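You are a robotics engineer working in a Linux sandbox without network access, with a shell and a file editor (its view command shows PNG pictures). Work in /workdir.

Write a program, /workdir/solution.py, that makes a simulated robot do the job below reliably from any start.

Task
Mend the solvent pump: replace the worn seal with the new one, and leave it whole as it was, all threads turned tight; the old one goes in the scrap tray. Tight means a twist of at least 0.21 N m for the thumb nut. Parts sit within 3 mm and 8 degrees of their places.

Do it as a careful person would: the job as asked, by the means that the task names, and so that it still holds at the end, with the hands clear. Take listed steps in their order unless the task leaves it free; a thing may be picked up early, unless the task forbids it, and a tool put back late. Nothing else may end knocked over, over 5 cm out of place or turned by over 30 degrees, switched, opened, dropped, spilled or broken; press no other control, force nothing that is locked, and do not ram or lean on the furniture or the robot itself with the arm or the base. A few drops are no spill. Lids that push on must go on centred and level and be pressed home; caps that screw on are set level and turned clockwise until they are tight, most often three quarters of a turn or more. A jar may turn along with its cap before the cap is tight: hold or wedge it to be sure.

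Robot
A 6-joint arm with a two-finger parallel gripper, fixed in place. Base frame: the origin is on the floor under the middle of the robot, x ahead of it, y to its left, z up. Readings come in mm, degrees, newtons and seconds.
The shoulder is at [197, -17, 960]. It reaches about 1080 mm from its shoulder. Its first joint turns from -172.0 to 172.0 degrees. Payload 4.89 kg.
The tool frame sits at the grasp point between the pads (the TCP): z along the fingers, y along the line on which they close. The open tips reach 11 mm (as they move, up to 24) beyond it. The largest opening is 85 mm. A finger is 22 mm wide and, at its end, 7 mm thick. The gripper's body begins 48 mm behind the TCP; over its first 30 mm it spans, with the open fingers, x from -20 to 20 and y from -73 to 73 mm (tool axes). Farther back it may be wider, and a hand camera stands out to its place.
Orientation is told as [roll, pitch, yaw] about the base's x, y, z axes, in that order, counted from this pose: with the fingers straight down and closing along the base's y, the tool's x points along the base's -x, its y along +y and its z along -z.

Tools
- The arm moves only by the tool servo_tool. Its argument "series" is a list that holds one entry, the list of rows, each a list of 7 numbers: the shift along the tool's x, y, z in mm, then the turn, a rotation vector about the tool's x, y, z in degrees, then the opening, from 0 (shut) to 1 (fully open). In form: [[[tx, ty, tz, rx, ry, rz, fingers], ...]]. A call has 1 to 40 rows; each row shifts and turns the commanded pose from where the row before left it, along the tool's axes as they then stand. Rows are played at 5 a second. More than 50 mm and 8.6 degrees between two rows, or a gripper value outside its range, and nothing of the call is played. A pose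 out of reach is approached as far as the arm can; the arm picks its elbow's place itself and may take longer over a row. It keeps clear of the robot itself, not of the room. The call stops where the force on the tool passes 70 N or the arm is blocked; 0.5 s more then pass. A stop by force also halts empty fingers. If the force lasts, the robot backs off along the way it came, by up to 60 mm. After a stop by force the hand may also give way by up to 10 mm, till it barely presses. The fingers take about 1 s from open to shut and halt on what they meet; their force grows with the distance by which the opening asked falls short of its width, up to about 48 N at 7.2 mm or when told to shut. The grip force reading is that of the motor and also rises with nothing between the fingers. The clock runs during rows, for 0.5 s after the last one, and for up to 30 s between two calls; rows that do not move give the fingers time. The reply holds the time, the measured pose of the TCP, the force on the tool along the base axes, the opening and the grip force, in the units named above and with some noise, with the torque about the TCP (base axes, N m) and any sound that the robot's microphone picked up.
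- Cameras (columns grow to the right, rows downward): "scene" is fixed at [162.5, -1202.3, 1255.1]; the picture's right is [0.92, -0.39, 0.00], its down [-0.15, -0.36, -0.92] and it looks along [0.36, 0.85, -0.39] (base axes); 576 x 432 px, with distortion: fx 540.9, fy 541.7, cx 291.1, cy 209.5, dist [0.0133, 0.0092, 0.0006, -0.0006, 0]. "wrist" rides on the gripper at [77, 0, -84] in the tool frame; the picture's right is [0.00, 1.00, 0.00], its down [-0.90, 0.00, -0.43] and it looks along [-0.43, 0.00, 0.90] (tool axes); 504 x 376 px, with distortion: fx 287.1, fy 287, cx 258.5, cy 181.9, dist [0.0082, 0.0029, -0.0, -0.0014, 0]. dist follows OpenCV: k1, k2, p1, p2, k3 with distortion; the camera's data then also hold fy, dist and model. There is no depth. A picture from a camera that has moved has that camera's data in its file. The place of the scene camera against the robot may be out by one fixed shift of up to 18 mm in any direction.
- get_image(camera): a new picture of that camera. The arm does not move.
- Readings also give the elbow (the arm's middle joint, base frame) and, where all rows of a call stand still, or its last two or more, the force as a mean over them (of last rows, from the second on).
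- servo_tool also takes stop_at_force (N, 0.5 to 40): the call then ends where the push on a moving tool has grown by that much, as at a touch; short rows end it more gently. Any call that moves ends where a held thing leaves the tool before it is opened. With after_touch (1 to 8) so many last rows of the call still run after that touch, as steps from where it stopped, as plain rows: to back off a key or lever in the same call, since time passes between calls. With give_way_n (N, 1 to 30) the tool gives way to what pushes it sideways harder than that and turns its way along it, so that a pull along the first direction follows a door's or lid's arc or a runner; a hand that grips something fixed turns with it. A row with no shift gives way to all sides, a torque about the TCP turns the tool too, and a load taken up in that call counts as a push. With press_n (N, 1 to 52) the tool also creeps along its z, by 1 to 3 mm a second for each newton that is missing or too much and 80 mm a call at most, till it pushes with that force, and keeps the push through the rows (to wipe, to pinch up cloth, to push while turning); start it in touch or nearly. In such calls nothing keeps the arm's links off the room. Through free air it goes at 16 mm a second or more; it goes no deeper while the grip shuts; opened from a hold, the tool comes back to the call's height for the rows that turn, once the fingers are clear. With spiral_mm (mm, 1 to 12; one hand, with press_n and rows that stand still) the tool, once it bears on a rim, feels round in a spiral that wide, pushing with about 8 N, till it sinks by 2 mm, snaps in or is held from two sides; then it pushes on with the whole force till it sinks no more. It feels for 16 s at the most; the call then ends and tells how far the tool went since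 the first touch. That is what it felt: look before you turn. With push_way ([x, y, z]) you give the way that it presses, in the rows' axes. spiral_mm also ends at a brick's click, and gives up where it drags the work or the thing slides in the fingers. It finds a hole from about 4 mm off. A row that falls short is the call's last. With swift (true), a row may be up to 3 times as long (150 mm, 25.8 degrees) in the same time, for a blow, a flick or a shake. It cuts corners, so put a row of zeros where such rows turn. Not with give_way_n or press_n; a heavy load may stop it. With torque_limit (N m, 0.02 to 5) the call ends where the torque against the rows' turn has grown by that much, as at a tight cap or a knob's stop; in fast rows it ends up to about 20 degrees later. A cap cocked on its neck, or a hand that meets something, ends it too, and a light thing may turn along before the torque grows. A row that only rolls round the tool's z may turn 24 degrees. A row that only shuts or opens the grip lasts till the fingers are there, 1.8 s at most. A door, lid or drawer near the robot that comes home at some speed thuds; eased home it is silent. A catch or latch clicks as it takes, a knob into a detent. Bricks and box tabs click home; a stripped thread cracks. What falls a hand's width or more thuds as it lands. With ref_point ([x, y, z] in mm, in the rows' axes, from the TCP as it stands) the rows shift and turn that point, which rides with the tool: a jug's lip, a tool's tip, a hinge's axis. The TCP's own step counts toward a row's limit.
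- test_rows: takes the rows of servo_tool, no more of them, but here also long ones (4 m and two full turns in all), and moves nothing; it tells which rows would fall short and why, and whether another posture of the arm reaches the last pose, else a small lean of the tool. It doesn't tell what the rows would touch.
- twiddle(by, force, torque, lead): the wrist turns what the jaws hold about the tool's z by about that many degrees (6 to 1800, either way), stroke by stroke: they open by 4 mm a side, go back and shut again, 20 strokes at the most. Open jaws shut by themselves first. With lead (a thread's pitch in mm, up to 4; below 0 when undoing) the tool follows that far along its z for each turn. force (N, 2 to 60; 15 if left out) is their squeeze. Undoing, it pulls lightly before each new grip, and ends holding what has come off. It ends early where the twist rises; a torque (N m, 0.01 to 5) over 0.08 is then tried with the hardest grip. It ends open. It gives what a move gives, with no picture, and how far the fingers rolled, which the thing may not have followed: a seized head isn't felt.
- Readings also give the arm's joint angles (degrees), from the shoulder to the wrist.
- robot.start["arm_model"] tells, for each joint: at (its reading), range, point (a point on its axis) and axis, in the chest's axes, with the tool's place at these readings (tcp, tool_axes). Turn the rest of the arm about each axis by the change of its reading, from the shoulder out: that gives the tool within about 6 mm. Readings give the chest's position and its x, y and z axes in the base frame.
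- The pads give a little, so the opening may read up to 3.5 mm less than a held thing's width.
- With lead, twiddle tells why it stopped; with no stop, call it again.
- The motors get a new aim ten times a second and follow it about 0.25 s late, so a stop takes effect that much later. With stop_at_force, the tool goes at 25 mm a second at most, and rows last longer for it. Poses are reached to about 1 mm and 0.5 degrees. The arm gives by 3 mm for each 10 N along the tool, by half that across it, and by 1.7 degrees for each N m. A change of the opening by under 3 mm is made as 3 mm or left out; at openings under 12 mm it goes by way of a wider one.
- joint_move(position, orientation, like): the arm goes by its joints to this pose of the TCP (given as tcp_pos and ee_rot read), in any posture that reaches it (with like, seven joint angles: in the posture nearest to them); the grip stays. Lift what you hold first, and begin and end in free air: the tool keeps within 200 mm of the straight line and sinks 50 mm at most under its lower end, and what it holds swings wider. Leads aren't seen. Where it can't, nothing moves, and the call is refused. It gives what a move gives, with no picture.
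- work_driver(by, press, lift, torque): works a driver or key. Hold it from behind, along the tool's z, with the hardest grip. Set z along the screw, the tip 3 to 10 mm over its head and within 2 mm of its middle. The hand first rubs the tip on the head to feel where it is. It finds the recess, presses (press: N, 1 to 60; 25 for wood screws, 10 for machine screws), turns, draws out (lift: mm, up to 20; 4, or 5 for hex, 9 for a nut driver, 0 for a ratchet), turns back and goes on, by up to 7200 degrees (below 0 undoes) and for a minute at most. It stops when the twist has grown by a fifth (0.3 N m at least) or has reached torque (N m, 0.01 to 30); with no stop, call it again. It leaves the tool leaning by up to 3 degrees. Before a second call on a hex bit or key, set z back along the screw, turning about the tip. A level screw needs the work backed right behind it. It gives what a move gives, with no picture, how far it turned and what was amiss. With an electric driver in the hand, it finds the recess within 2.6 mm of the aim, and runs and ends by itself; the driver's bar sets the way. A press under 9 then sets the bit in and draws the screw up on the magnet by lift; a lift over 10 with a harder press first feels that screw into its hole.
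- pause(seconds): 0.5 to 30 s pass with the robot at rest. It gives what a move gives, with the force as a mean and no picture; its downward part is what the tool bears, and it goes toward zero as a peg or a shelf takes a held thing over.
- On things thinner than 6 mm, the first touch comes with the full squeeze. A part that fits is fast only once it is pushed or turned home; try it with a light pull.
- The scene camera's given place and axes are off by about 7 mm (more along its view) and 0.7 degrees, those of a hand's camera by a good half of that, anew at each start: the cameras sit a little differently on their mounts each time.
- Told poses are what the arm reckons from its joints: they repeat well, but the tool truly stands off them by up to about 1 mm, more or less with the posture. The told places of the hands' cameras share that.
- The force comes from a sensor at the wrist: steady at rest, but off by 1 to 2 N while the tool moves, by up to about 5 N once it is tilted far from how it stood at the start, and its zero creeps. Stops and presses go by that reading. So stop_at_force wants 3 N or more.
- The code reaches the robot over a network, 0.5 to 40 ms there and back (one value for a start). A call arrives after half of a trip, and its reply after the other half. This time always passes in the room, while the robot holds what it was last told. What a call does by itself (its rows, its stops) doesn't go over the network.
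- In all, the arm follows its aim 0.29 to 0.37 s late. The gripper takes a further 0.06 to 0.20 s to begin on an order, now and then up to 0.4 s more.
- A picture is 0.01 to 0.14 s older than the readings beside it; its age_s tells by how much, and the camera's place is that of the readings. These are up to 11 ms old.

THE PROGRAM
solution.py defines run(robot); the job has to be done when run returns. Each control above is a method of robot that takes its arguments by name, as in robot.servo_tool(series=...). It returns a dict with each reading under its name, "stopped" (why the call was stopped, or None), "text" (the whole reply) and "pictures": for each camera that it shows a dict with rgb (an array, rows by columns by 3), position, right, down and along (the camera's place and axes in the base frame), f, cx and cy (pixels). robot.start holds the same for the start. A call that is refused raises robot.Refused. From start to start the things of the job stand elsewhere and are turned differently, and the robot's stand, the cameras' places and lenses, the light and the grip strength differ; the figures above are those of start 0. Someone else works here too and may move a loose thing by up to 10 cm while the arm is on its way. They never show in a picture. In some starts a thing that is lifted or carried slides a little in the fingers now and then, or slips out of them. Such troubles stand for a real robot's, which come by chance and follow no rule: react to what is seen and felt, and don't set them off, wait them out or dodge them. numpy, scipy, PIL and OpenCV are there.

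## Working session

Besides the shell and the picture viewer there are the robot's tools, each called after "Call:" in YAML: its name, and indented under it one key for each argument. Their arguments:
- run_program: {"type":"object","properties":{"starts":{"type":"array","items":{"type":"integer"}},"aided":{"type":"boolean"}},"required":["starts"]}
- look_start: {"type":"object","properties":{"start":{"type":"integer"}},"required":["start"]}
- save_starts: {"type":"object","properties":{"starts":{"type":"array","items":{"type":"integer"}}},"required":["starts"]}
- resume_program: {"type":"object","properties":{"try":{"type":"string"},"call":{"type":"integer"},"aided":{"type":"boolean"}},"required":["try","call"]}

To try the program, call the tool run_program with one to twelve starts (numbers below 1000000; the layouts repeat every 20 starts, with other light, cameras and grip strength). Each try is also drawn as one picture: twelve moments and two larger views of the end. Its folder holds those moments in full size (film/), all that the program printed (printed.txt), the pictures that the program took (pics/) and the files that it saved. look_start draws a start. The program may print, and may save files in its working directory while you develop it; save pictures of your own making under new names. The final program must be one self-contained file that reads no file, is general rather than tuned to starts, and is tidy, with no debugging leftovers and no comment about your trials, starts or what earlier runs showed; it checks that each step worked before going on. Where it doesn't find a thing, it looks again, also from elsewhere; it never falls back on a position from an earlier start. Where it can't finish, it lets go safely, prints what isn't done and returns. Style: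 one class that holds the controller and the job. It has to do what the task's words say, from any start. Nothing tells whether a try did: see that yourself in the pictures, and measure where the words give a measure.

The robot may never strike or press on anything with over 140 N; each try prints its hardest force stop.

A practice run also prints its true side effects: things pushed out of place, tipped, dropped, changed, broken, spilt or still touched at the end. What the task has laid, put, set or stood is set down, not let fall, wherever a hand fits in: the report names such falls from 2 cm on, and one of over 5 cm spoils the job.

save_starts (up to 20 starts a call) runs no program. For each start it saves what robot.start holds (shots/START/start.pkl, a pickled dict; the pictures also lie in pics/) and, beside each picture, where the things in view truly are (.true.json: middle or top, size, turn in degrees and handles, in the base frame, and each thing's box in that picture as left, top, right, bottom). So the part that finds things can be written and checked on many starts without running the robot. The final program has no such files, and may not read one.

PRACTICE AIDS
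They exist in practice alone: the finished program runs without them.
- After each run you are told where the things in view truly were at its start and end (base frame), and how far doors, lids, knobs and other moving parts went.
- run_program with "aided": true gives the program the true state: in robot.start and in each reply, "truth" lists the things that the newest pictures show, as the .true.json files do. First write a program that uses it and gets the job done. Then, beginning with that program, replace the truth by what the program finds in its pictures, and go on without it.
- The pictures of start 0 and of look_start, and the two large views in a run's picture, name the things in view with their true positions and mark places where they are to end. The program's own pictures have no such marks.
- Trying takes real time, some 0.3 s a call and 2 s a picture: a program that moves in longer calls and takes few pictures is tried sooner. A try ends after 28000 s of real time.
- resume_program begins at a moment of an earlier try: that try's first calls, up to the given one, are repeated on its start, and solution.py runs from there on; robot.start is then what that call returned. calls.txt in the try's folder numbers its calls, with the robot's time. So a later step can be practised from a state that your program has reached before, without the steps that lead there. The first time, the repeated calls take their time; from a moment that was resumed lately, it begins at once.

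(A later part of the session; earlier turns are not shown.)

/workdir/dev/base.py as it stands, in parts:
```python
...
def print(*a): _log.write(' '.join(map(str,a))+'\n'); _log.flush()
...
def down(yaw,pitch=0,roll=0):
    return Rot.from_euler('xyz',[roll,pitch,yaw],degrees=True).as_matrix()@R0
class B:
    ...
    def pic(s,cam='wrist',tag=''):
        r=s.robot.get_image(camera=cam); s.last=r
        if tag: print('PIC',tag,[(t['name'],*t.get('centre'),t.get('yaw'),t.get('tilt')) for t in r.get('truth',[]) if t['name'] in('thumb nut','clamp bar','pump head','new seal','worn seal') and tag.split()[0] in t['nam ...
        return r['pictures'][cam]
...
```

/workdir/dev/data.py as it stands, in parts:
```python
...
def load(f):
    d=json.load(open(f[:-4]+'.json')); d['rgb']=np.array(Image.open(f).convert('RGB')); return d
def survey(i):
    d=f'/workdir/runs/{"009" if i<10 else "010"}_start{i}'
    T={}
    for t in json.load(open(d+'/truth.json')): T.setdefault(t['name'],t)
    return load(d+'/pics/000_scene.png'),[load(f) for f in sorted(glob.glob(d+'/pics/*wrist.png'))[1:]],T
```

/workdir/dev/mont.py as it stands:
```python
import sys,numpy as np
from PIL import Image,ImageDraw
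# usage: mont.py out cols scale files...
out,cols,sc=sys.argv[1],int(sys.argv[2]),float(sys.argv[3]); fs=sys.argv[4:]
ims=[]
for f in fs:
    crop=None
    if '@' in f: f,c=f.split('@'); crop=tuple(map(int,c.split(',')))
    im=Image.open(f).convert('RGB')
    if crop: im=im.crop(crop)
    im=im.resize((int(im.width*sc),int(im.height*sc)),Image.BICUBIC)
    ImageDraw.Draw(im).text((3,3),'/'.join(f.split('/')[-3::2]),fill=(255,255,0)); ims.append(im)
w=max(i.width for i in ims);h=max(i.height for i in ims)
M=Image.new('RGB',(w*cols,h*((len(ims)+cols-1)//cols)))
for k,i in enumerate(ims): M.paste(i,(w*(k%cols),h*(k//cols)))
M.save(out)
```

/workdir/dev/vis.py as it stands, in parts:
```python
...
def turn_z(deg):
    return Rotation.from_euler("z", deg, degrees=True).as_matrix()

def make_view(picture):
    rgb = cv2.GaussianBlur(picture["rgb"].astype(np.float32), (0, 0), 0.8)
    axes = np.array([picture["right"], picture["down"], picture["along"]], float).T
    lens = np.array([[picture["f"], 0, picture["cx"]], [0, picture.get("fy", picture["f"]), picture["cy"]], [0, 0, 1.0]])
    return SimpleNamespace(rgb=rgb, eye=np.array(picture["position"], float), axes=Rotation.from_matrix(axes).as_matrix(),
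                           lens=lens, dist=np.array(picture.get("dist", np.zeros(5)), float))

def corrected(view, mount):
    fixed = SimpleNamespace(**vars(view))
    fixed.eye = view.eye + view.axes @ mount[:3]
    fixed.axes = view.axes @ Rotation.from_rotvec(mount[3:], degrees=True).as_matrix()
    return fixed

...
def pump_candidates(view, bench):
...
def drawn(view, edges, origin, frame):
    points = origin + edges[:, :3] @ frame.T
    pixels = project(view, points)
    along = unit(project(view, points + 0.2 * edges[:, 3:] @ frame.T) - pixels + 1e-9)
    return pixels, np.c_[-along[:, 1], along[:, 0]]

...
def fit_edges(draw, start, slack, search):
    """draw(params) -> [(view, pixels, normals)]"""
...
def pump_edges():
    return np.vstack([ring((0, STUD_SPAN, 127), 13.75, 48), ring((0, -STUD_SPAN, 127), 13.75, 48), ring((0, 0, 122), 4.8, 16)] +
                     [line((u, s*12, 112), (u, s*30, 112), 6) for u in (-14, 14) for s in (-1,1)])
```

View /tmp/m.png

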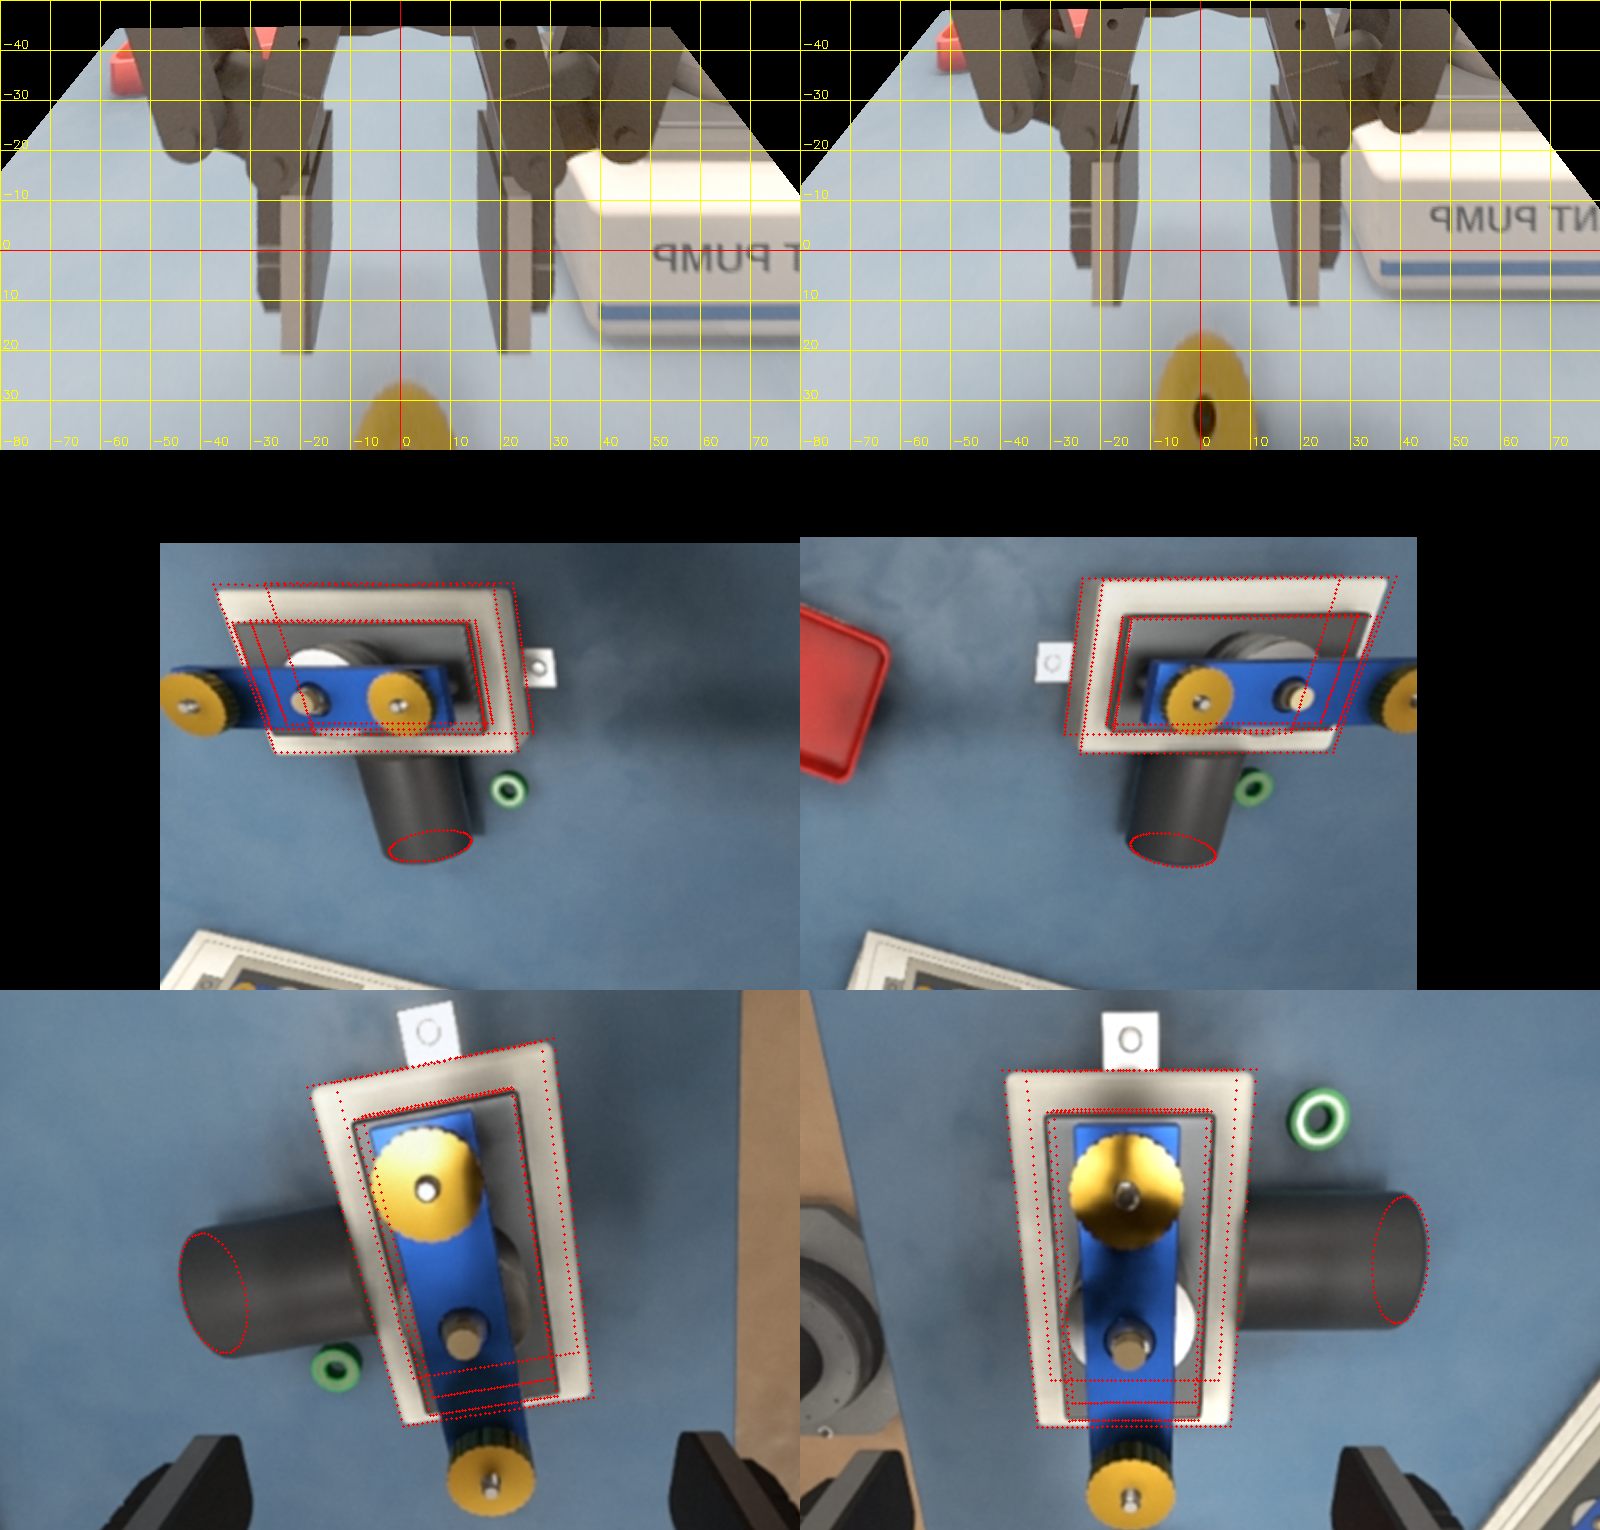

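```bash
cd /workdir
cat > /tmp/t5.py <<'E'
import sys,time,pickle; sys.path.insert(0,'/workdir/dev')
from vis import *; from data import *
s=pickle.load(open('shots/3/start.pkl','rb')); print(s['tcp_pos'],s['ee_rot'],s['joint angles'],s['arm_model'])
for i in range(20):
    s=pickle.load(open(f'shots/{i}/start.pkl','rb')); print(i,s['tcp_pos'],s['ee_rot'],end=' ')
E=pump_edges(); tiles=[]
for i in (0,19):
    sc,ws,T=survey(i); P=np.array(T['pump head']['centre']); th=T['pump head']['yaw']+90
    _,m,h=pump_candidates(make_view(ws[0]),740)[0]; print(m-P,h)
    sel=[3,4,5]
    views=[make_view(ws[k]) for k in sel]
    draw=lambda p:[(v,*drawn(corrected(v,p[3:]),E,np.array([p[0],p[1],740]),turn_z(p[2]))) for v in views]
    p,q,ms,w=fit_edges(draw,np.r_[m[:2],h,np.zeros(6)],np.array([10,10,5,4,4,4,.5,.5,.5]),24)
    print(np.round(p,2),q)
    for k,(v,px,n) in zip(sel,draw(p)):
        im=cv2.resize(ws[k]['rgb'],None,fx=2,fy=2,interpolation=cv2.INTER_CUBIC)
        for x in px: cv2.circle(im,tuple(np.int32(x*2+1)),1,(255,0,0),-1)
        tiles.append(im[120:620,260:760])
Image.fromarray(np.vstack([np.hstack(tiles[k:k+3]) for k in (0,3)])).save('/tmp/m.png')
E
python3 /tmp/t5.py
```

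```text
[411.9, 408.4, 1086.5] [0.0, 0.0, 0.0] [34.8, 4.6, 0.0, 93.5, 98.1, 90.0, 34.8] {'at': [34.83, 4.55, 0.0, 93.53, 98.1, 90.0, 34.82], 'range': [[-170.0, 170.0], [-95.0, 112.0], [0.0, 0.0], [2.0, 164.0], [-66.0, 273.0], [-170.0, 170.0], [-175.0, 175.0]], 'point': [[60.0, 0.0, 0.0], [-18.8, 113.3, 0.0], [-18.8, 113.3, 0.0], [83.7, 25.0, 423.7], [402.3, 246.7, 368.5], [329.7, 351.0, 368.5], [411.8, 408.1, 268.5]], 'axis': [[0.0, 0.0, 1.0], [-0.5712, 0.8208, 0.0], [0.0, 0.0, 0.0], [-0.5712, 0.8208, 0.0], [0.5712, -0.8208, 0.0], [-0.8208, -0.5712, -0.0002], [0.0002, 0.0001, -1.0]], 'slides': [False, False, False, False, False, False, False], 'tcp': [411.8, 408.1, 126.5], 'tool_axes': [[-1.0, -0.0002, -0.0002], [-0.0002, 1.0, 0.0001], [0.0002, 0.0001, -1.0]]}
0 [125.8, -545.8, 1072.7] [0.0, 0.0, 0.0] 1 [548.6, 111.0, 1129.5] [0.0, 0.0, 0.0] 2 [407.4, -205.4, 1073.5] [-0.1, 0.1, -0.1] 3 [411.9, 408.4, 1086.5] [0.0, 0.0, 0.0] 4 [522.2, -37.0, 1119.7] [-0.1, -0.1, -0.1] 5 [285.1, -386.5, 1139.3] [0.1, 0.0, -0.1] 6 [498.0, -257.3, 1160.8] [0.0, 0.0, 0.0] 7 [559.1, 46.6, 1086.5] [-0.1, -0.2, 0.0] 8 [560.3, -128.4, 1104.4] [0.0, 0.0, 0.0] 9 [559.9, 30.4, 1077.5] [-0.1, 0.0, 0.0] 10 [318.5, -353.7, 1058.4] [0.0, 0.0, 0.0] 11 [200.1, -439.3, 1058.0] [0.0, 0.0, 0.1] 12 [408.5, -265.2, 1150.8] [0.0, 0.0, -0.1] 13 [484.2, -352.3, 1115.4] [0.0, 0.0, 0.0] 14 [577.5, -235.2, 1109.8] [0.0, 0.0, 0.0] 15 [575.3, 174.0, 1111.1] [0.0, 0.1, -0.1] 16 [347.0, -455.5, 1142.0] [0.0, 0.0, 0.0] 17 [406.0, -308.5, 1088.0] [0.0, 0.0, 0.0] 18 [626.6, 28.7, 1065.6] [0.0, -0.1, 0.0] 19 [265.3, -483.3, 1080.2] [0.0, 0.0, 0.0] [  1.   5. -91.] 0.0
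[ 5.1508e+02 -3.9828e+02  2.8000e-01 -7.2000e-01  1.0300e+00 -4.4600e+00
 -7.0000e-02 -3.0000e-02  1.0000e-02] 0.48285749554634094
[  1.   3. -91.] 0.0
[ 5.1567e+02 -3.5068e+02  1.5000e-01  1.5000e-01  1.0600e+00 -5.3500e+00
 -8.0000e-02 -2.0000e-02 -1.0000e-02] 0.5175169110298157
```

View /tmp/m.png

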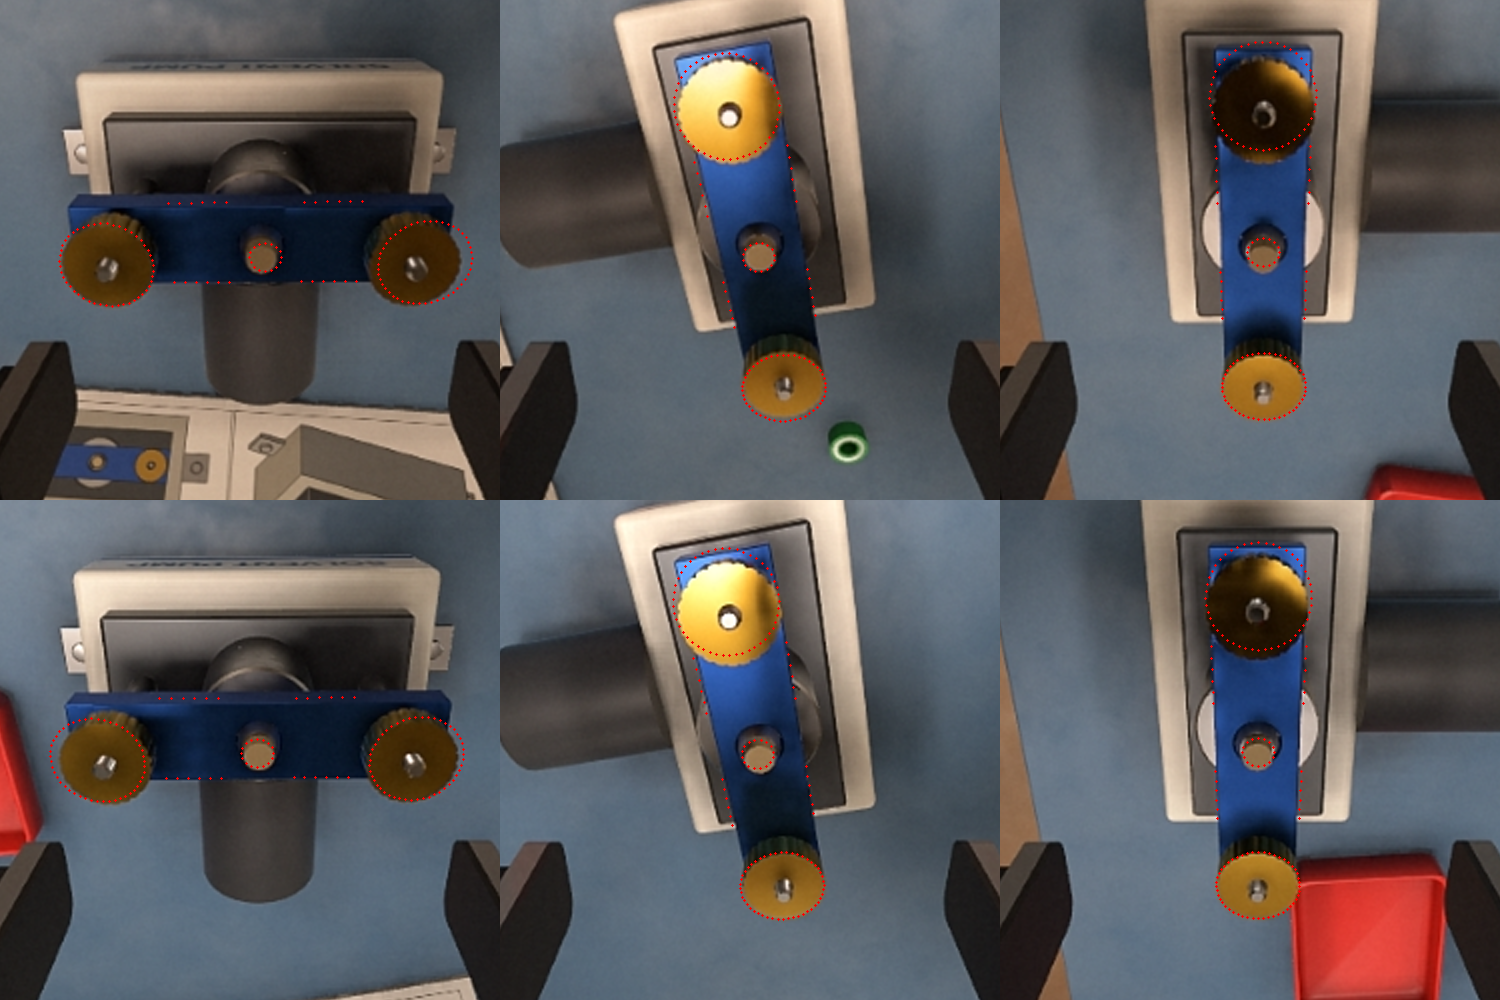

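```bash
cd /workdir && python3 dev/mont.py /tmp/m.png 4 4 runs/007_start0/pics/153_wrist.png@205,140,320,250 runs/007_start0/pics/157_wrist.png@205,180,320,290 runs/007_start0/pics/161_wrist.png@205,180,320,290 runs/007_start0/pics/148_wrist.png@205,130,320,240 runs/006_start0/pics/039_wrist.png@205,135,320,245 runs/006_start0/pics/035_wrist.png@205,180,320,290 runs/006_start0/pics/117_wrist.png@205,135,320,245 runs/006_start0/pics/112_wrist.png@205,205,320,320; python3 - <<'E'
import pickle
s=pickle.load(open('/workdir/shots/3/start.pkl','rb')); print(s.keys()); print(s['pictures']['wrist'].keys())
E
head -c 1500 runs/006_start0/printed.txt; ls runs/006_start0
```

```text
dict_keys(['stopped', 'text', 'time_s', 'tcp_pos', 'ee_rot', 'force', 'wrist_torque', 'finger_gap', 'grasp_force', 'joint angles', 'elbow', 'chest position', 'chest axes', 'pictures', 'arm_model'])
dict_keys(['position', 'right', 'down', 'along', 'f', 'cx', 'cy', 'fy', 'dist', 'model', 'age_s', 'rgb'])
go t 3.0 p [515.7, -446.9, 960.0] e [0.7 0.1 0. ] rot [0.0, 0.0, 0.0] F [-0.5, -0.1, 0.3] T [0.01, -0.07, 0.0] gap 37.8 gf 0.0  
go t 4.0 p [514.8, -446.4, 900.2] e [-0.2  0.6  0.2] rot [0.0, 0.0, 0.0] F [0.1, 0.1, -0.3] T [0.0, -0.01, 0.0] gap 38.2 gf 0.1  
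go t 5.0 p [514.8, -446.6, 878.8] e [-0.2  0.4  0.5] rot [0.0, -0.1, 0.0] F [0.0, 0.4, 0.0] T [-0.06, -0.01, 0.0] gap 38.2 gf 0.1  
back t 7.6 p [514.6, -446.6, 878.7] e [-0.4  0.4  0.4] rot [0.0, 0.0, 135.2] F [-0.3, -0.2, 0.1] T [0.02, -0.05, -0.02] gap 38.2 gf 0.0  
close t 9.4 p [514.5, -446.8, 878.8] e [-0.5  0.2  0.5] rot [0.0, 0.0, 135.2] F [-0.1, -0.5, 0.0] T [0.07, -0.02, -0.01] gap 26.9 gf 27.6  {'mean force': [-0.29, -0.53, 0.1]}
break t 10.2 p [514.5, -446.8, 878.8] e [-0.5  0.2  0.5] rot [0.0, 0.0, 138.5] F [0.1, 0.2, 0.1] T [-0.01, 0.04, -0.05] gap 26.9 gf 27.6  
break t 11.0 p [514.4, -446.8, 878.8] e [-0.6  0.2  0.5] rot [0.0, 0.0, 141.2] F [0.0, -0.4, -0.2] T [0.06, 0.0, -0.06] gap 26.9 gf 27.3  
break t 11.8 p [514.4, -446.8, 878.8] e [-0.6  0.2  0.5] rot [0.0, 0.0, 144.5] F [-0.6, 0.1, -0.3] T [-0.03, -0.08, -0.06] gap 26.9 gf 27.8  
break t 12.6 p [514.4, -446.8, 878.8] e [-0.6  0.2  0.5] rot [0.0, 0.0, 147.2] F [0.6, -0.5, -0.3] T [0.09, 0.09, -0.03] gap 26.9 gf 27.8  
re t 13.5 p [514.5, -446.8, 878.8] e [-0.5  0.2  0.5] rot [0.1, 0.0, 135.5] F [-0.5, -0.3, -0.4] T [0.03, -0.01, 0.09] gap 26.9 gf 27.5  
stroke t 20.7 p [514.8, -446.6, 880.1] e [-0.2  0.4  0.9] rot [0.0, -0.1, 135.3] F [-0.4, 0.1, 0.0calls.txt
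film
film.png
pics
printed.txt
solution.py
```

View /tmp/m.png

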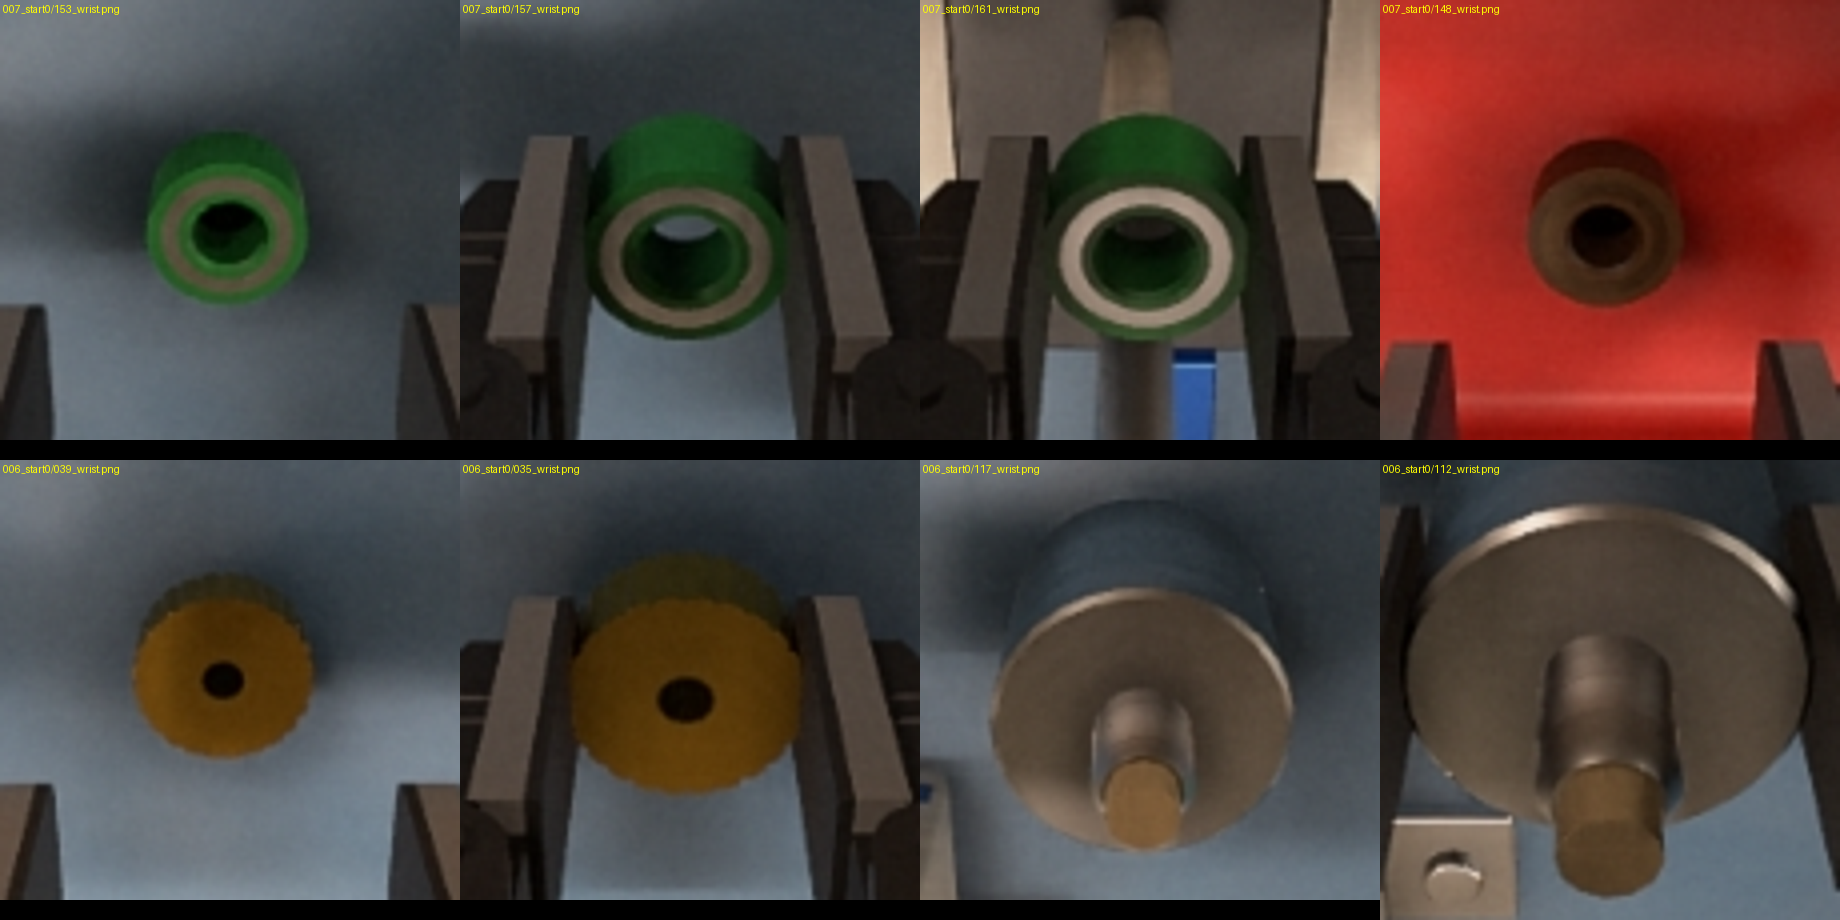

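```bash
cd /workdir && cat > dev/src.py <<'E'
"""Mends the solvent pump: the thumb nuts, clamp bar and head come off, the worn seal goes in the scrap tray,
the new seal goes on the plunger, and the pump is put together and tightened again.

Units are mm, degrees, N and N m. The pump's frame has its origin on the bench under the plunger, its first axis
towards the motor and its second along the clamp bar. A part's place is the middle of its underside.
"""
from types import SimpleNamespace

import cv2
import numpy as np
from scipy.ndimage import distance_transform_edt, map_coordinates
from scipy.optimize import least_squares
from scipy.spatial.transform import Rotation

# The arm
FINGERS_DOWN = np.diag([-1.0, 1.0, -1.0])
FULL_OPENING = 85.0
ARM_OFFSET = 133.0          # from the first joint's axis sideways to the arm's plane
WRIST_LENGTH = 242.0
UPRIGHT_REACH = 880.0       # farther out than this, the hand has to lean
STROKE = 332.0              # one turn of the wrist, from near one end of its range to near the other

# The pump
USUAL_BENCH_HEIGHT = 740.0
STUD_SPAN = 47.0
STUD_TOP = 136.0
PUMP_BLOCKS = [(0, 45, 75, 45), (0, 28, 62, 60), (80, 35, 27, 57), (0, 22, 62, STUD_TOP)]  # middle, half sizes, top
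PITCH = 1.0
THREAD_LENGTH = 6.0
TIGHT = 0.34

# The job
CARRY_HEIGHT = 195.0
SURVEY_HEIGHT = 340.0
ATTEMPTS = 6
MAP_CELL = 4.0
MAP_CORNER = np.array([-260.0, -560.0])
MAP_SIZE = (190, 280)


class Mishap(Exception):
    """A step went wrong in a way that another attempt may put right."""


# ---------------------------------------------------------------- geometry

def unit(vectors):
    return vectors / np.linalg.norm(vectors, axis=-1, keepdims=True)


def wrap(angle):
    return (angle + 180.0) % 360.0 - 180.0


def ramp(values, zero, one):
    return np.clip((values - zero) / (one - zero), 0.0, 1.0)


def up(height):
    return np.array([0.0, 0.0, height])


def turned(vector):
    return Rotation.from_rotvec(vector, degrees=True).as_matrix()


def turn_of(matrix):
    return Rotation.from_matrix(matrix).as_rotvec(degrees=True)


def heading_of(frame):
    return np.degrees(np.arctan2(-frame[0, 1], frame[1, 1]))


def ring(centre, radius, count=40, arc=None):
    """Points on a level circle or arc, each followed by the direction of the edge there."""
    angles = np.radians(np.linspace(*arc, count) if arc else np.linspace(0, 360, count, endpoint=False))
    outward = np.c_[np.cos(angles), np.sin(angles), np.zeros(count)]
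    return np.c_[np.asarray(centre) + radius * outward, np.cross(up(1), outward)]


def line(start, end, count):
    """Points on a straight edge, each followed by its direction."""
    return np.c_[np.linspace(start, end, count), np.tile(unit(np.subtract(end, start)), (count, 1))]


def rectangle(half_length, half_width, height, corner):
    return np.vstack([line((corner - half_length, side * half_width, height),
                           (half_length - corner, side * half_width, height), 20) for side in (-1, 1)] +
                     [line((side * half_length, corner - half_width, height),
                           (side * half_length, half_width - corner, height), 12) for side in (-1, 1)])


def lattice(firsts, seconds, height):
    return np.array([(first, second, height) for first in firsts for second in seconds], float)


def hand_outline(opening):
    """The points of the hand that come nearest to its surroundings, from the TCP, with the fingers down."""
    half = opening / 2
    fingers = [(11, half + 7, -23), (8, half + 10, -15), (13, half + 22, 17), (13, half + 29, 23), (13, 70, 60)]
    return np.vstack([lattice((-x, 0, x), (-y, y), z) for x, y, z in fingers] +
                     [ring(up(80), 45, 8)[:, :3], lattice((-100, -77, -55), (-25, 0, 25), 68)])


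# ---------------------------------------------------------------- what the things look like

def round_part(radius, height, colour, rings, **handling):
    """Probes are points that should show a colour; rings are the height and radius of its round edges."""
    return dict(radius=radius, half_length=0.0, height=height, headings=[0.0],
                probes=[(colour, ring(up(height), 0.72 * radius, 12)[:, :3]),
                        ("bench", ring(up(height), radius + 6, 16)[:, :3])],
                edges=np.vstack([ring(up(z), r, int(12 + 2 * r)) for z, r in rings]), **handling)


# hold: the TCP over the part's underside; opening, squeeze: of the jaws; seat, entry: heights on the pump
NUT = round_part(14, 15, "warm", [(15, 13.75), (15, 3.3)], hold=26, opening=40, squeeze=22, seat=112, entry=STUD_TOP)
HEAD = round_part(22, 40, "not bench", [(40, 21.8), (62, 4.8)], hold=40, opening=60, squeeze=36, seat=60, entry=90)
NEW_SEAL = round_part(12, 12, "green", [(12, 11.8), (12, 5.7)], hold=26, opening=36, squeeze=19, seat=60, entry=90)
WORN_SEAL = round_part(12, 12, "warm", [(12, 11.8), (12, 5.5)], hold=26, opening=36, squeeze=19, seat=60, entry=90)
BAR = dict(radius=14, half_length=48.0, height=12, headings=range(0, 180, 4),
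           probes=[("navy", lattice((-25, 25, -56, -36, -14, 14, 36, 56), (-9, 9), 12)),
                   ("bench", np.vstack([lattice((-50, -20, 20, 50), (-22, 22), 12), lattice((-69, 69), (-7, 7), 12)]))],
           edges=np.vstack([rectangle(62, 14, 12, 2), ring(up(12), 7.5, 24)] +
                           [ring((side * STUD_SPAN, 0, 12), 3.6, 16) for side in (-1, 1)]),
           hold=26, opening=44, squeeze=20, seat=100, entry=STUD_TOP)
TRAY = dict(radius=45, half_length=15.0, height=25, headings=range(0, 180, 6),
            probes=[("red", lattice((0, -52, -26, 26, 52), (0, -37, 37), 20)),
                    ("bench", np.vstack([lattice((-40, 0, 40), (-57, 57), 20), lattice((-72, 72), (-25, 0, 25), 20)]))],
            edges=rectangle(60, 45, 25, 10))
PUMP_PROBES = [("brass", lattice((0, -7, 7), (STUD_SPAN, STUD_SPAN - 7, STUD_SPAN + 7), 121)),
               ("brass", lattice((0, -7, 7), (-STUD_SPAN, -STUD_SPAN - 7, -STUD_SPAN + 7), 121)),
               ("navy", lattice((-10, 10), (-26, -16, 16, 26), 108)),
               ("pale", lattice((-38, 38), (-65, 65), 38)),
               ("bench", np.vstack([lattice((-85,), (-100, -50, 0, 50, 100), 0), lattice((-40, 40), (-130, 130), 0)]))]
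PUMP_EDGES = np.vstack([ring((0, side * STUD_SPAN, 127), 13.75, 48) for side in (-1, 1)] + [ring(up(122), 4.8, 16)] +
                       [line((u, side * 12, 112), (u, side * 30, 112), 6) for u in (-14, 14) for side in (-1, 1)])


# ---------------------------------------------------------------- pictures

def colours(rgb):
    """For each colour that matters, how surely each pixel shows it, from 0 to 1."""
    red, green, blue = np.moveaxis(rgb, -1, 0)
    total = red + green + blue + 15
    blueness, redness = (blue - red) / total, (red - green) / total
    greenness = ramp((green - np.maximum(red, blue)) / total, 0.02, 0.08)
    bench = ramp(blueness, -0.01, 0.04) * ramp(blueness, 0.3, 0.22) * (1 - greenness)
    return {"brass": ramp((green - blue) / total, 0.12, 0.2) * ramp(redness, -0.02, 0.02) * ramp(redness, 0.34, 0.26),
            "warm": ramp(blueness, -0.04, -0.12) * ramp((green - blue) / total, 0.02, 0.06) * (1 - greenness),
            "navy": ramp(blueness, 0.2, 0.3),
            "green": cv2.dilate(greenness, np.ones((3, 3), np.uint8)),
            "red": ramp((red - np.maximum(green, blue)) / total, 0.2, 0.3) * ramp(abs(green - blue) / total, 0.12, 0.07),
            "pale": ramp(total, 150, 300) * ramp(blueness, -0.2, -0.12) * ramp(blueness, 0.06, 0.02),
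            "bench": bench,
            "not bench": 1 - bench}


def make_view(picture):
    rgb = cv2.GaussianBlur(picture["rgb"].astype(np.float32), (0, 0), 0.8)
    axes = Rotation.from_matrix(np.array([picture["right"], picture["down"], picture["along"]], float).T).as_matrix()
    lens = np.array([[picture["f"], 0, picture["cx"]], [0, picture.get("fy", picture["f"]), picture["cy"]], [0, 0, 1.0]])
    return SimpleNamespace(rgb=rgb, colours=colours(rgb), eye=np.array(picture["position"], float), axes=axes,
                           lens=lens, dist=np.array(picture.get("dist", np.zeros(5)), float))


def remounted(view, mount):
    """The view with its camera shifted and turned, in the camera's own axes, by the six numbers of the mount."""
    return SimpleNamespace(**{**vars(view), "eye": view.eye + view.axes @ mount[:3], "axes": view.axes @ turned(mount[3:])})


def project(view, points):
    local = (points - view.eye) @ view.axes
    x, y = np.moveaxis(np.clip(local[..., :2] / np.maximum(local[..., 2:], 1e-3), -2, 2), -1, 0)
    k1, k2, p1, p2, k3 = view.dist
    r2 = x * x + y * y
    radial = 1 + r2 * (k1 + r2 * (k2 + r2 * k3))
    bent = np.stack([x * radial + 2 * p1 * x * y + p2 * (r2 + 2 * x * x),
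                     y * radial + 2 * p2 * x * y + p1 * (r2 + 2 * y * y)], -1)
    return bent * np.diag(view.lens)[:2] + view.lens[:2, 2]


def on_level(view, pixels, height):
    """Where the rays through the pixels meet a level plane."""
    flat = cv2.undistortPoints(pixels.reshape(-1, 1, 2).astype(float), view.lens, view.dist).reshape(-1, 2)
    rays = np.c_[flat, np.ones(len(flat))] @ view.axes.T
    return view.eye + rays * ((height - view.eye[2]) / np.minimum(rays[:, 2:], -1e-3))


def sample(image, pixels, outside=0.0):
    if image.ndim == 3:
        return np.stack([sample(image[..., channel], pixels, outside) for channel in range(image.shape[2])], -1)
    return map_coordinates(image, [pixels[..., 1], pixels[..., 0]], order=1, cval=outside)


def candidates(view, probes, headings, around, reach, apart):
    """Up to four (score, place, heading), level with a point and near it, at which the probes show their colours."""
    colour, anchor = probes[0][0], probes[0][1][0]
    pixels = np.argwhere(view.colours[colour] > 0.5)[:, ::-1]
    seeds = on_level(view, pixels, around[2] + anchor[2]) if len(pixels) else np.empty((0, 3))
    seeds = seeds[np.linalg.norm((seeds - around)[:, :2], axis=1) < reach + np.linalg.norm(anchor[:2])]
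    seeds = np.unique(np.c_[np.round(seeds[:, :2] / 2) * 2, seeds[:, 2].round(3)], axis=0)
    seeds = seeds[::1 + len(seeds) * len(headings) // 100000]
    table = []
    for heading in headings:
        frame = turned(up(heading))
        places = seeds - frame @ anchor
        shares = [sample(view.colours[name], project(view, places[:, None] + points @ frame.T)).mean(1)
                  for name, points in probes]
        table.append(np.c_[np.prod(0.1 + 0.9 * np.array(shares), axis=0), places, np.full(len(places), heading)])
    table, found = np.vstack(table), []
    table = table[np.linalg.norm(table[:, 1:4] - around, axis=1) < reach]
    while len(table) and len(found) < 4:
        best = table[table[:, 0].argmax()]
        found.append((best[0], best[1:4], best[4]))
        table = table[np.linalg.norm(table[:, 1:4] - best[1:4], axis=1) > apart]
    return found


def drawn(view, edges, place, frame):
    """The view, the pixels on which a thing's edges fall in it, and the direction across the edge at each."""
    points = place + edges[:, :3] @ frame.T
    pixels = project(view, points)
    along = unit(project(view, points + 0.2 * edges[:, 3:] @ frame.T) - pixels + 1e-9)
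    return view, pixels, np.c_[-along[:, 1], along[:, 0]]


def contrast(view, pixels, across):
    one, other = sample(view.rgb, pixels + 0.8 * across, np.nan), sample(view.rgb, pixels - 0.8 * across, np.nan)
    return np.nan_to_num(np.linalg.norm(one - other, axis=-1) / (np.linalg.norm(one + other, axis=-1) / 2 + 60))


def best_shift(view, pixels, across, reach):
    steps = np.arange(-reach, reach + 1.0)
    shifts = np.stack(np.meshgrid(steps, steps), -1).reshape(-1, 2)
    return shifts[np.minimum(contrast(view, pixels + shifts[:, None], across), 0.15).mean(1).argmax()]


def nearest_edges(view, pixels, across, reach):
    """For each pixel, the clearest edge near it in the picture, and how clear that is."""
    steps = np.arange(-reach, reach + 0.01, 0.125)
    profile = contrast(view, pixels[:, None] + steps[:, None] * across[:, None], across[:, None])
    peaks = np.zeros_like(profile)
    peaks[:, 1:-1] = profile[:, 1:-1] * (profile[:, 1:-1] >= np.maximum(profile[:, 2:], profile[:, :-2]))
    best = (np.sqrt(peaks) * np.exp(-(steps / reach) ** 2)).argmax(1)
    return pixels + steps[best, None] * across, ramp(peaks[np.arange(len(best)), best], 0.025, 0.1)


def fit_edges(draw, start, slack, search):
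    """Adjusts the numbers that draw takes, each by about its slack, until the drawn edges lie on those pictured.

    Gives the share of the edges that then match, and the numbers."""
    values = np.array(start, float)
    for reach, search, tolerance in ((2.0, search, 8.0), (3.0, 0, 0.6), (2.5, 0, 0.6), (2.0, 0, 0.6), (1.5, 0, 0.6)):
        sights = draw(values)
        found = [nearest_edges(view, pixels + best_shift(view, pixels, across, search), across, reach)
                 for view, pixels, across in sights]
        goals, clarity = (np.concatenate(column) for column in zip(*found))
        across = np.vstack([sight[2] for sight in sights])

        def misses(trial):
            return ((np.vstack([sight[1] for sight in draw(trial)]) - goals) * across).sum(1)

        for _ in range(3):
            weights = np.sqrt(clarity / (1 + (misses(values) / tolerance) ** 2))
            values = least_squares(lambda trial: np.r_[weights * misses(trial), 2 * (trial - start) / slack],
                                   values, method="lm", max_nfev=3 * (len(values) + 1)).x
    return np.mean(clarity * (abs(misses(values)) < 1.0)), values


def fit_part(view, part, place, frame, slack, search):
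    """Refines a part's place and frame; the slack is for shifts along the frame's axes and turns about them."""
    edges = part.edges
    if not part.half_length:
        facing = (view.eye - place) @ frame
        bearing = np.degrees(np.arctan2(facing[1], facing[0]))
        edges = np.vstack([edges, ring(up(0), part.radius - 0.2, 10, (bearing - 50, bearing + 50))])

    def pose(values):
        return place + frame @ values[:3], frame @ turned(values[3:])

    match, values = fit_edges(lambda trial: [drawn(view, edges, *pose(trial))], np.zeros(6), np.array(slack), search)
    return (match, *pose(values))


# ---------------------------------------------------------------- the controller and the job

class PumpMender:
    def __init__(self, robot):
        self.robot = robot
        self.now = robot.start
        self.pivot = np.add(robot.start["chest position"], robot.start["arm_model"]["point"][0])
        self.aim, self.aim_axes = self.position(), self.axes()
        self.opening = robot.start["finger_gap"]
        self.held = None
        self.mount = np.zeros(6)
        self.origin = up(USUAL_BENCH_HEIGHT)
        self.heading = 0.0
        self.bare = np.zeros(MAP_SIZE, bool)
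        self.nuts = [self.make_part("right thumb nut", NUT, side=-1), self.make_part("left thumb nut", NUT, side=1)]
        self.bar = self.make_part("clamp bar", BAR)
        self.head = self.make_part("pump head", HEAD)
        self.worn_seal = self.make_part("worn seal", WORN_SEAL)
        self.new_seal = self.make_part("new seal", NEW_SEAL, on_pump=False)
        self.tray = self.make_part("scrap tray", TRAY, on_pump=False)

    @staticmethod
    def make_part(name, kind, side=0, on_pump=True):
        return SimpleNamespace(name=name, side=side, on_pump=on_pump, place=None, heading=0.0, **kind)

    # ------------------------------------------------------------ the arm

    def position(self):
        return np.array(self.now["tcp_pos"], float)

    def axes(self):
        return Rotation.from_euler("xyz", self.now["ee_rot"], degrees=True).as_matrix() @ FINGERS_DOWN

    def polar(self, point):
        """The bearing and distance of a point from the first joint's axis."""
        x, y = (point - self.pivot)[:2]
        return np.degrees(np.arctan2(y, x)), np.hypot(x, y)

    def wrist_angle(self, point, yaw):
        bearing, distance = self.polar(point)
        return wrap(bearing - np.degrees(np.arcsin(min(1.0, ARM_OFFSET / distance))) - yaw)

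    def row(self, shift=(0, 0, 0), turn=(0, 0, 0)):
        return [*map(float, shift), *map(float, turn), min(1.0, self.opening / FULL_OPENING)]

    def roll_rows(self, angle, pitch=0.0):
        """Rows that roll the hand clockwise, seen from above, following a thread of this pitch."""
        count = int(abs(angle) // 23.5) + 1
        return [self.row(up(pitch * angle / 360 / count), up(angle / count))] * count

    def servo(self, rows, **options):
        """Plays rows and keeps track of the commanded pose; tells whether the call was stopped."""
        self.now = self.robot.servo_tool(series=[rows], **options)
        stopped = self.now["stopped"] or ""
        for row in rows:
            self.aim, self.aim_axes = self.aim + self.aim_axes @ row[:3], self.aim_axes @ turned(row[3:6])
        give = 0.0 if stopped or "press_n" in options else 0.6 + np.abs(self.now["force"]) * (0.15, 0.15, 0.3)
        self.aim = self.position() + np.clip(self.aim - self.position(), -give, give)
        if stopped or np.linalg.norm(turn_of(self.aim_axes.T @ self.axes())) > 0.8:
            self.aim_axes = self.axes()
        if self.held and ("left the tool" in stopped or self.now["finger_gap"] < 2 * self.held.radius - 3.5):
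            part, self.held = self.held, None
            self.note_dropped(part)
            raise Mishap(f"the {part.name} slipped out of the fingers")
        return bool(stopped)

    def move(self, point, yaw=None, lean=0.0, step=40.0, **options):
        """Goes straight to a point, turning the hand on the way; tells whether something stopped it."""
        start, start_axes = self.aim, self.aim_axes
        yaw = heading_of(start_axes) if yaw is None else yaw
        spin = wrap(yaw - heading_of(start_axes))
        wrist = self.now["joint angles"][-1] + wrap(self.polar(point)[0] - self.polar(start)[0]) - spin
        if abs(wrist) > 172:
            spin += 360 * round((wrist - self.wrist_angle(point, yaw)) / 360)
        end_axes = turned(up(yaw)) @ turned((0, -lean, 0)) @ FINGERS_DOWN
        tilt = turn_of(start_axes.T @ turned(up(-spin)) @ end_axes)
        count = int(max(np.linalg.norm(point - start) / step, (abs(spin) + np.linalg.norm(tilt)) / 8)) + 1
        poses = [(start + share * (point - start), turned(up(share * spin)) @ start_axes @ turned(share * tilt))
                 for share in np.linspace(0, 1, count + 1)]
        rows = [self.row((there - here) @ axes, turn_of(axes.T @ next_axes))
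                for (here, axes), (there, next_axes) in zip(poses, poses[1:])] + [self.row()]
        return any(self.servo(rows[first:first + 40], **options) for first in range(0, len(rows), 40))

    def go(self, point, yaw=None, lean=0.0, step=40.0, **options):
        """Moves through what should be free air, and makes sure that the hand got there."""
        for _ in range(3):
            if self.move(point, yaw, lean, step, **options):
                raise Mishap("the hand met something on its way")
            if np.linalg.norm(self.position() - point) < 2.5:
                return
        raise Mishap("the hand fell short of its aim")

    def above(self, point, height=CARRY_HEIGHT):
        return np.array([point[0], point[1], self.origin[2] + height])

    def rise(self, lean=0.0):
        if self.aim[2] < self.origin[2] + CARRY_HEIGHT - 3:
            self.go(self.above(self.aim), lean=lean, step=20 if self.held else 40)

    def travel(self, point, yaw, height=CARRY_HEIGHT, lean=0.0):
        """Goes up out of the way, then across to a height over a point."""
        self.rise()
        self.go(self.above(point, height), yaw, lean, step=25 if self.held else 40)

    def set_jaws(self, opening):
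        self.opening = opening
        self.servo([self.row()])

    def grip(self, part):
        self.set_jaws(part.squeeze)
        if abs(self.now["finger_gap"] - 2 * part.radius + 1) > 2.5:
            raise Mishap(f"the fingers did not close on the {part.name}")

    def release(self):
        part, self.held = self.held, None
        self.set_jaws(part.opening)

    # ------------------------------------------------------------ looking

    def frame(self):
        return turned(up(self.heading))

    def at(self, u, v, height=0.0):
        """A point of the pump's frame in the robot's."""
        return self.origin + self.frame() @ (u, v, height)

    def seat_of(self, part):
        return self.at(0, part.side * STUD_SPAN, part.seat)

    def across_pump(self):
        """The yaw at which the fingers close across the clamp bar."""
        return min((self.heading - 90, self.heading + 90), key=lambda yaw: abs(self.wrist_angle(self.origin, yaw)))

    def picture(self, camera="wrist"):
        return make_view(self.robot.get_image(camera=camera)["pictures"][camera])

    def look(self):
        """A view from the hand's camera; with an empty hand it also brings the map of the bare bench up to date."""
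        view = remounted(self.picture(), self.mount)
        if not self.held:
            self.update_map(view)
        return view

    def map_cells(self):
        cells = np.moveaxis(np.indices(MAP_SIZE), 0, -1) * MAP_CELL + MAP_CORNER
        return self.origin + cells @ self.frame()[:, :2].T

    def update_map(self, view):
        shown = np.zeros(view.rgb.shape[:2], np.float32)
        shown[2:int(view.lens[1, 2] + 0.07 * view.lens[1, 1]), 2:-2] = 1    # the fingers hide what lies lower down
        for middle, half_u, half_v, top in PUMP_BLOCKS:
            corners = np.vstack([lattice((middle - half_u - 4, middle + half_u + 4), (-half_v - 4, half_v + 4), height)
                                 for height in (0, top)])
            outline = project(view, self.origin + corners @ self.frame().T)
            cv2.fillConvexPoly(shown, cv2.convexHull(outline.astype(np.int32)), 0)
        cells = self.map_cells()
        pixels = project(view, cells)
        seen = sample(shown, pixels) > 0.9
        self.bare[seen] = sample(cv2.medianBlur(view.colours["bench"], 5), pixels)[seen] > 0.4

    def pump_clearance(self, points):
        u, v, height = np.moveaxis((points - self.origin) @ self.frame(), -1, 0)
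        return np.min([np.max([abs(u - middle) - half_u, abs(v) - half_v, height - top], axis=0)
                       for middle, half_u, half_v, top in PUMP_BLOCKS], axis=0)

    def clearance(self, points, apart_from=None):
        """How far the points are from the pump and from whatever else covers the bench, taken as a steep heap."""
        cells = self.map_cells()
        bare = self.bare | (self.pump_clearance(cells) < 20)
        if apart_from:
            local = (cells - apart_from.place) @ turned(up(apart_from.heading))
            beyond = np.maximum(abs(local[..., 0]) - apart_from.half_length, 0)
            bare |= np.hypot(beyond, local[..., 1]) < apart_from.radius + 0.6 * apart_from.height + 6
        distance = MAP_CELL * (distance_transform_edt(bare) - distance_transform_edt(~bare))
        local = (points - self.origin) @ self.frame()
        heap = sample(distance, (local[..., 1::-1] - MAP_CORNER[::-1]) / MAP_CELL, -100.0) + 0.4 * local[..., 2]
        return np.minimum(heap, self.pump_clearance(points))

    def sight(self, part, view, around, reach):
        """Looks in a view for a part that stands on the bench; notes its place and tells whether it is there."""
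        found = []
        for score, place, heading in candidates(view, part.probes, part.headings, self.above(around, 0), reach, 15):
            if score > 0.3 and self.pump_clearance(place) > 5:
                match, place, frame = fit_part(view, part, place, turned(up(heading)), (8, 8, 0.1, 0.1, 0.1, 6), 5)
                if match > 0.5:
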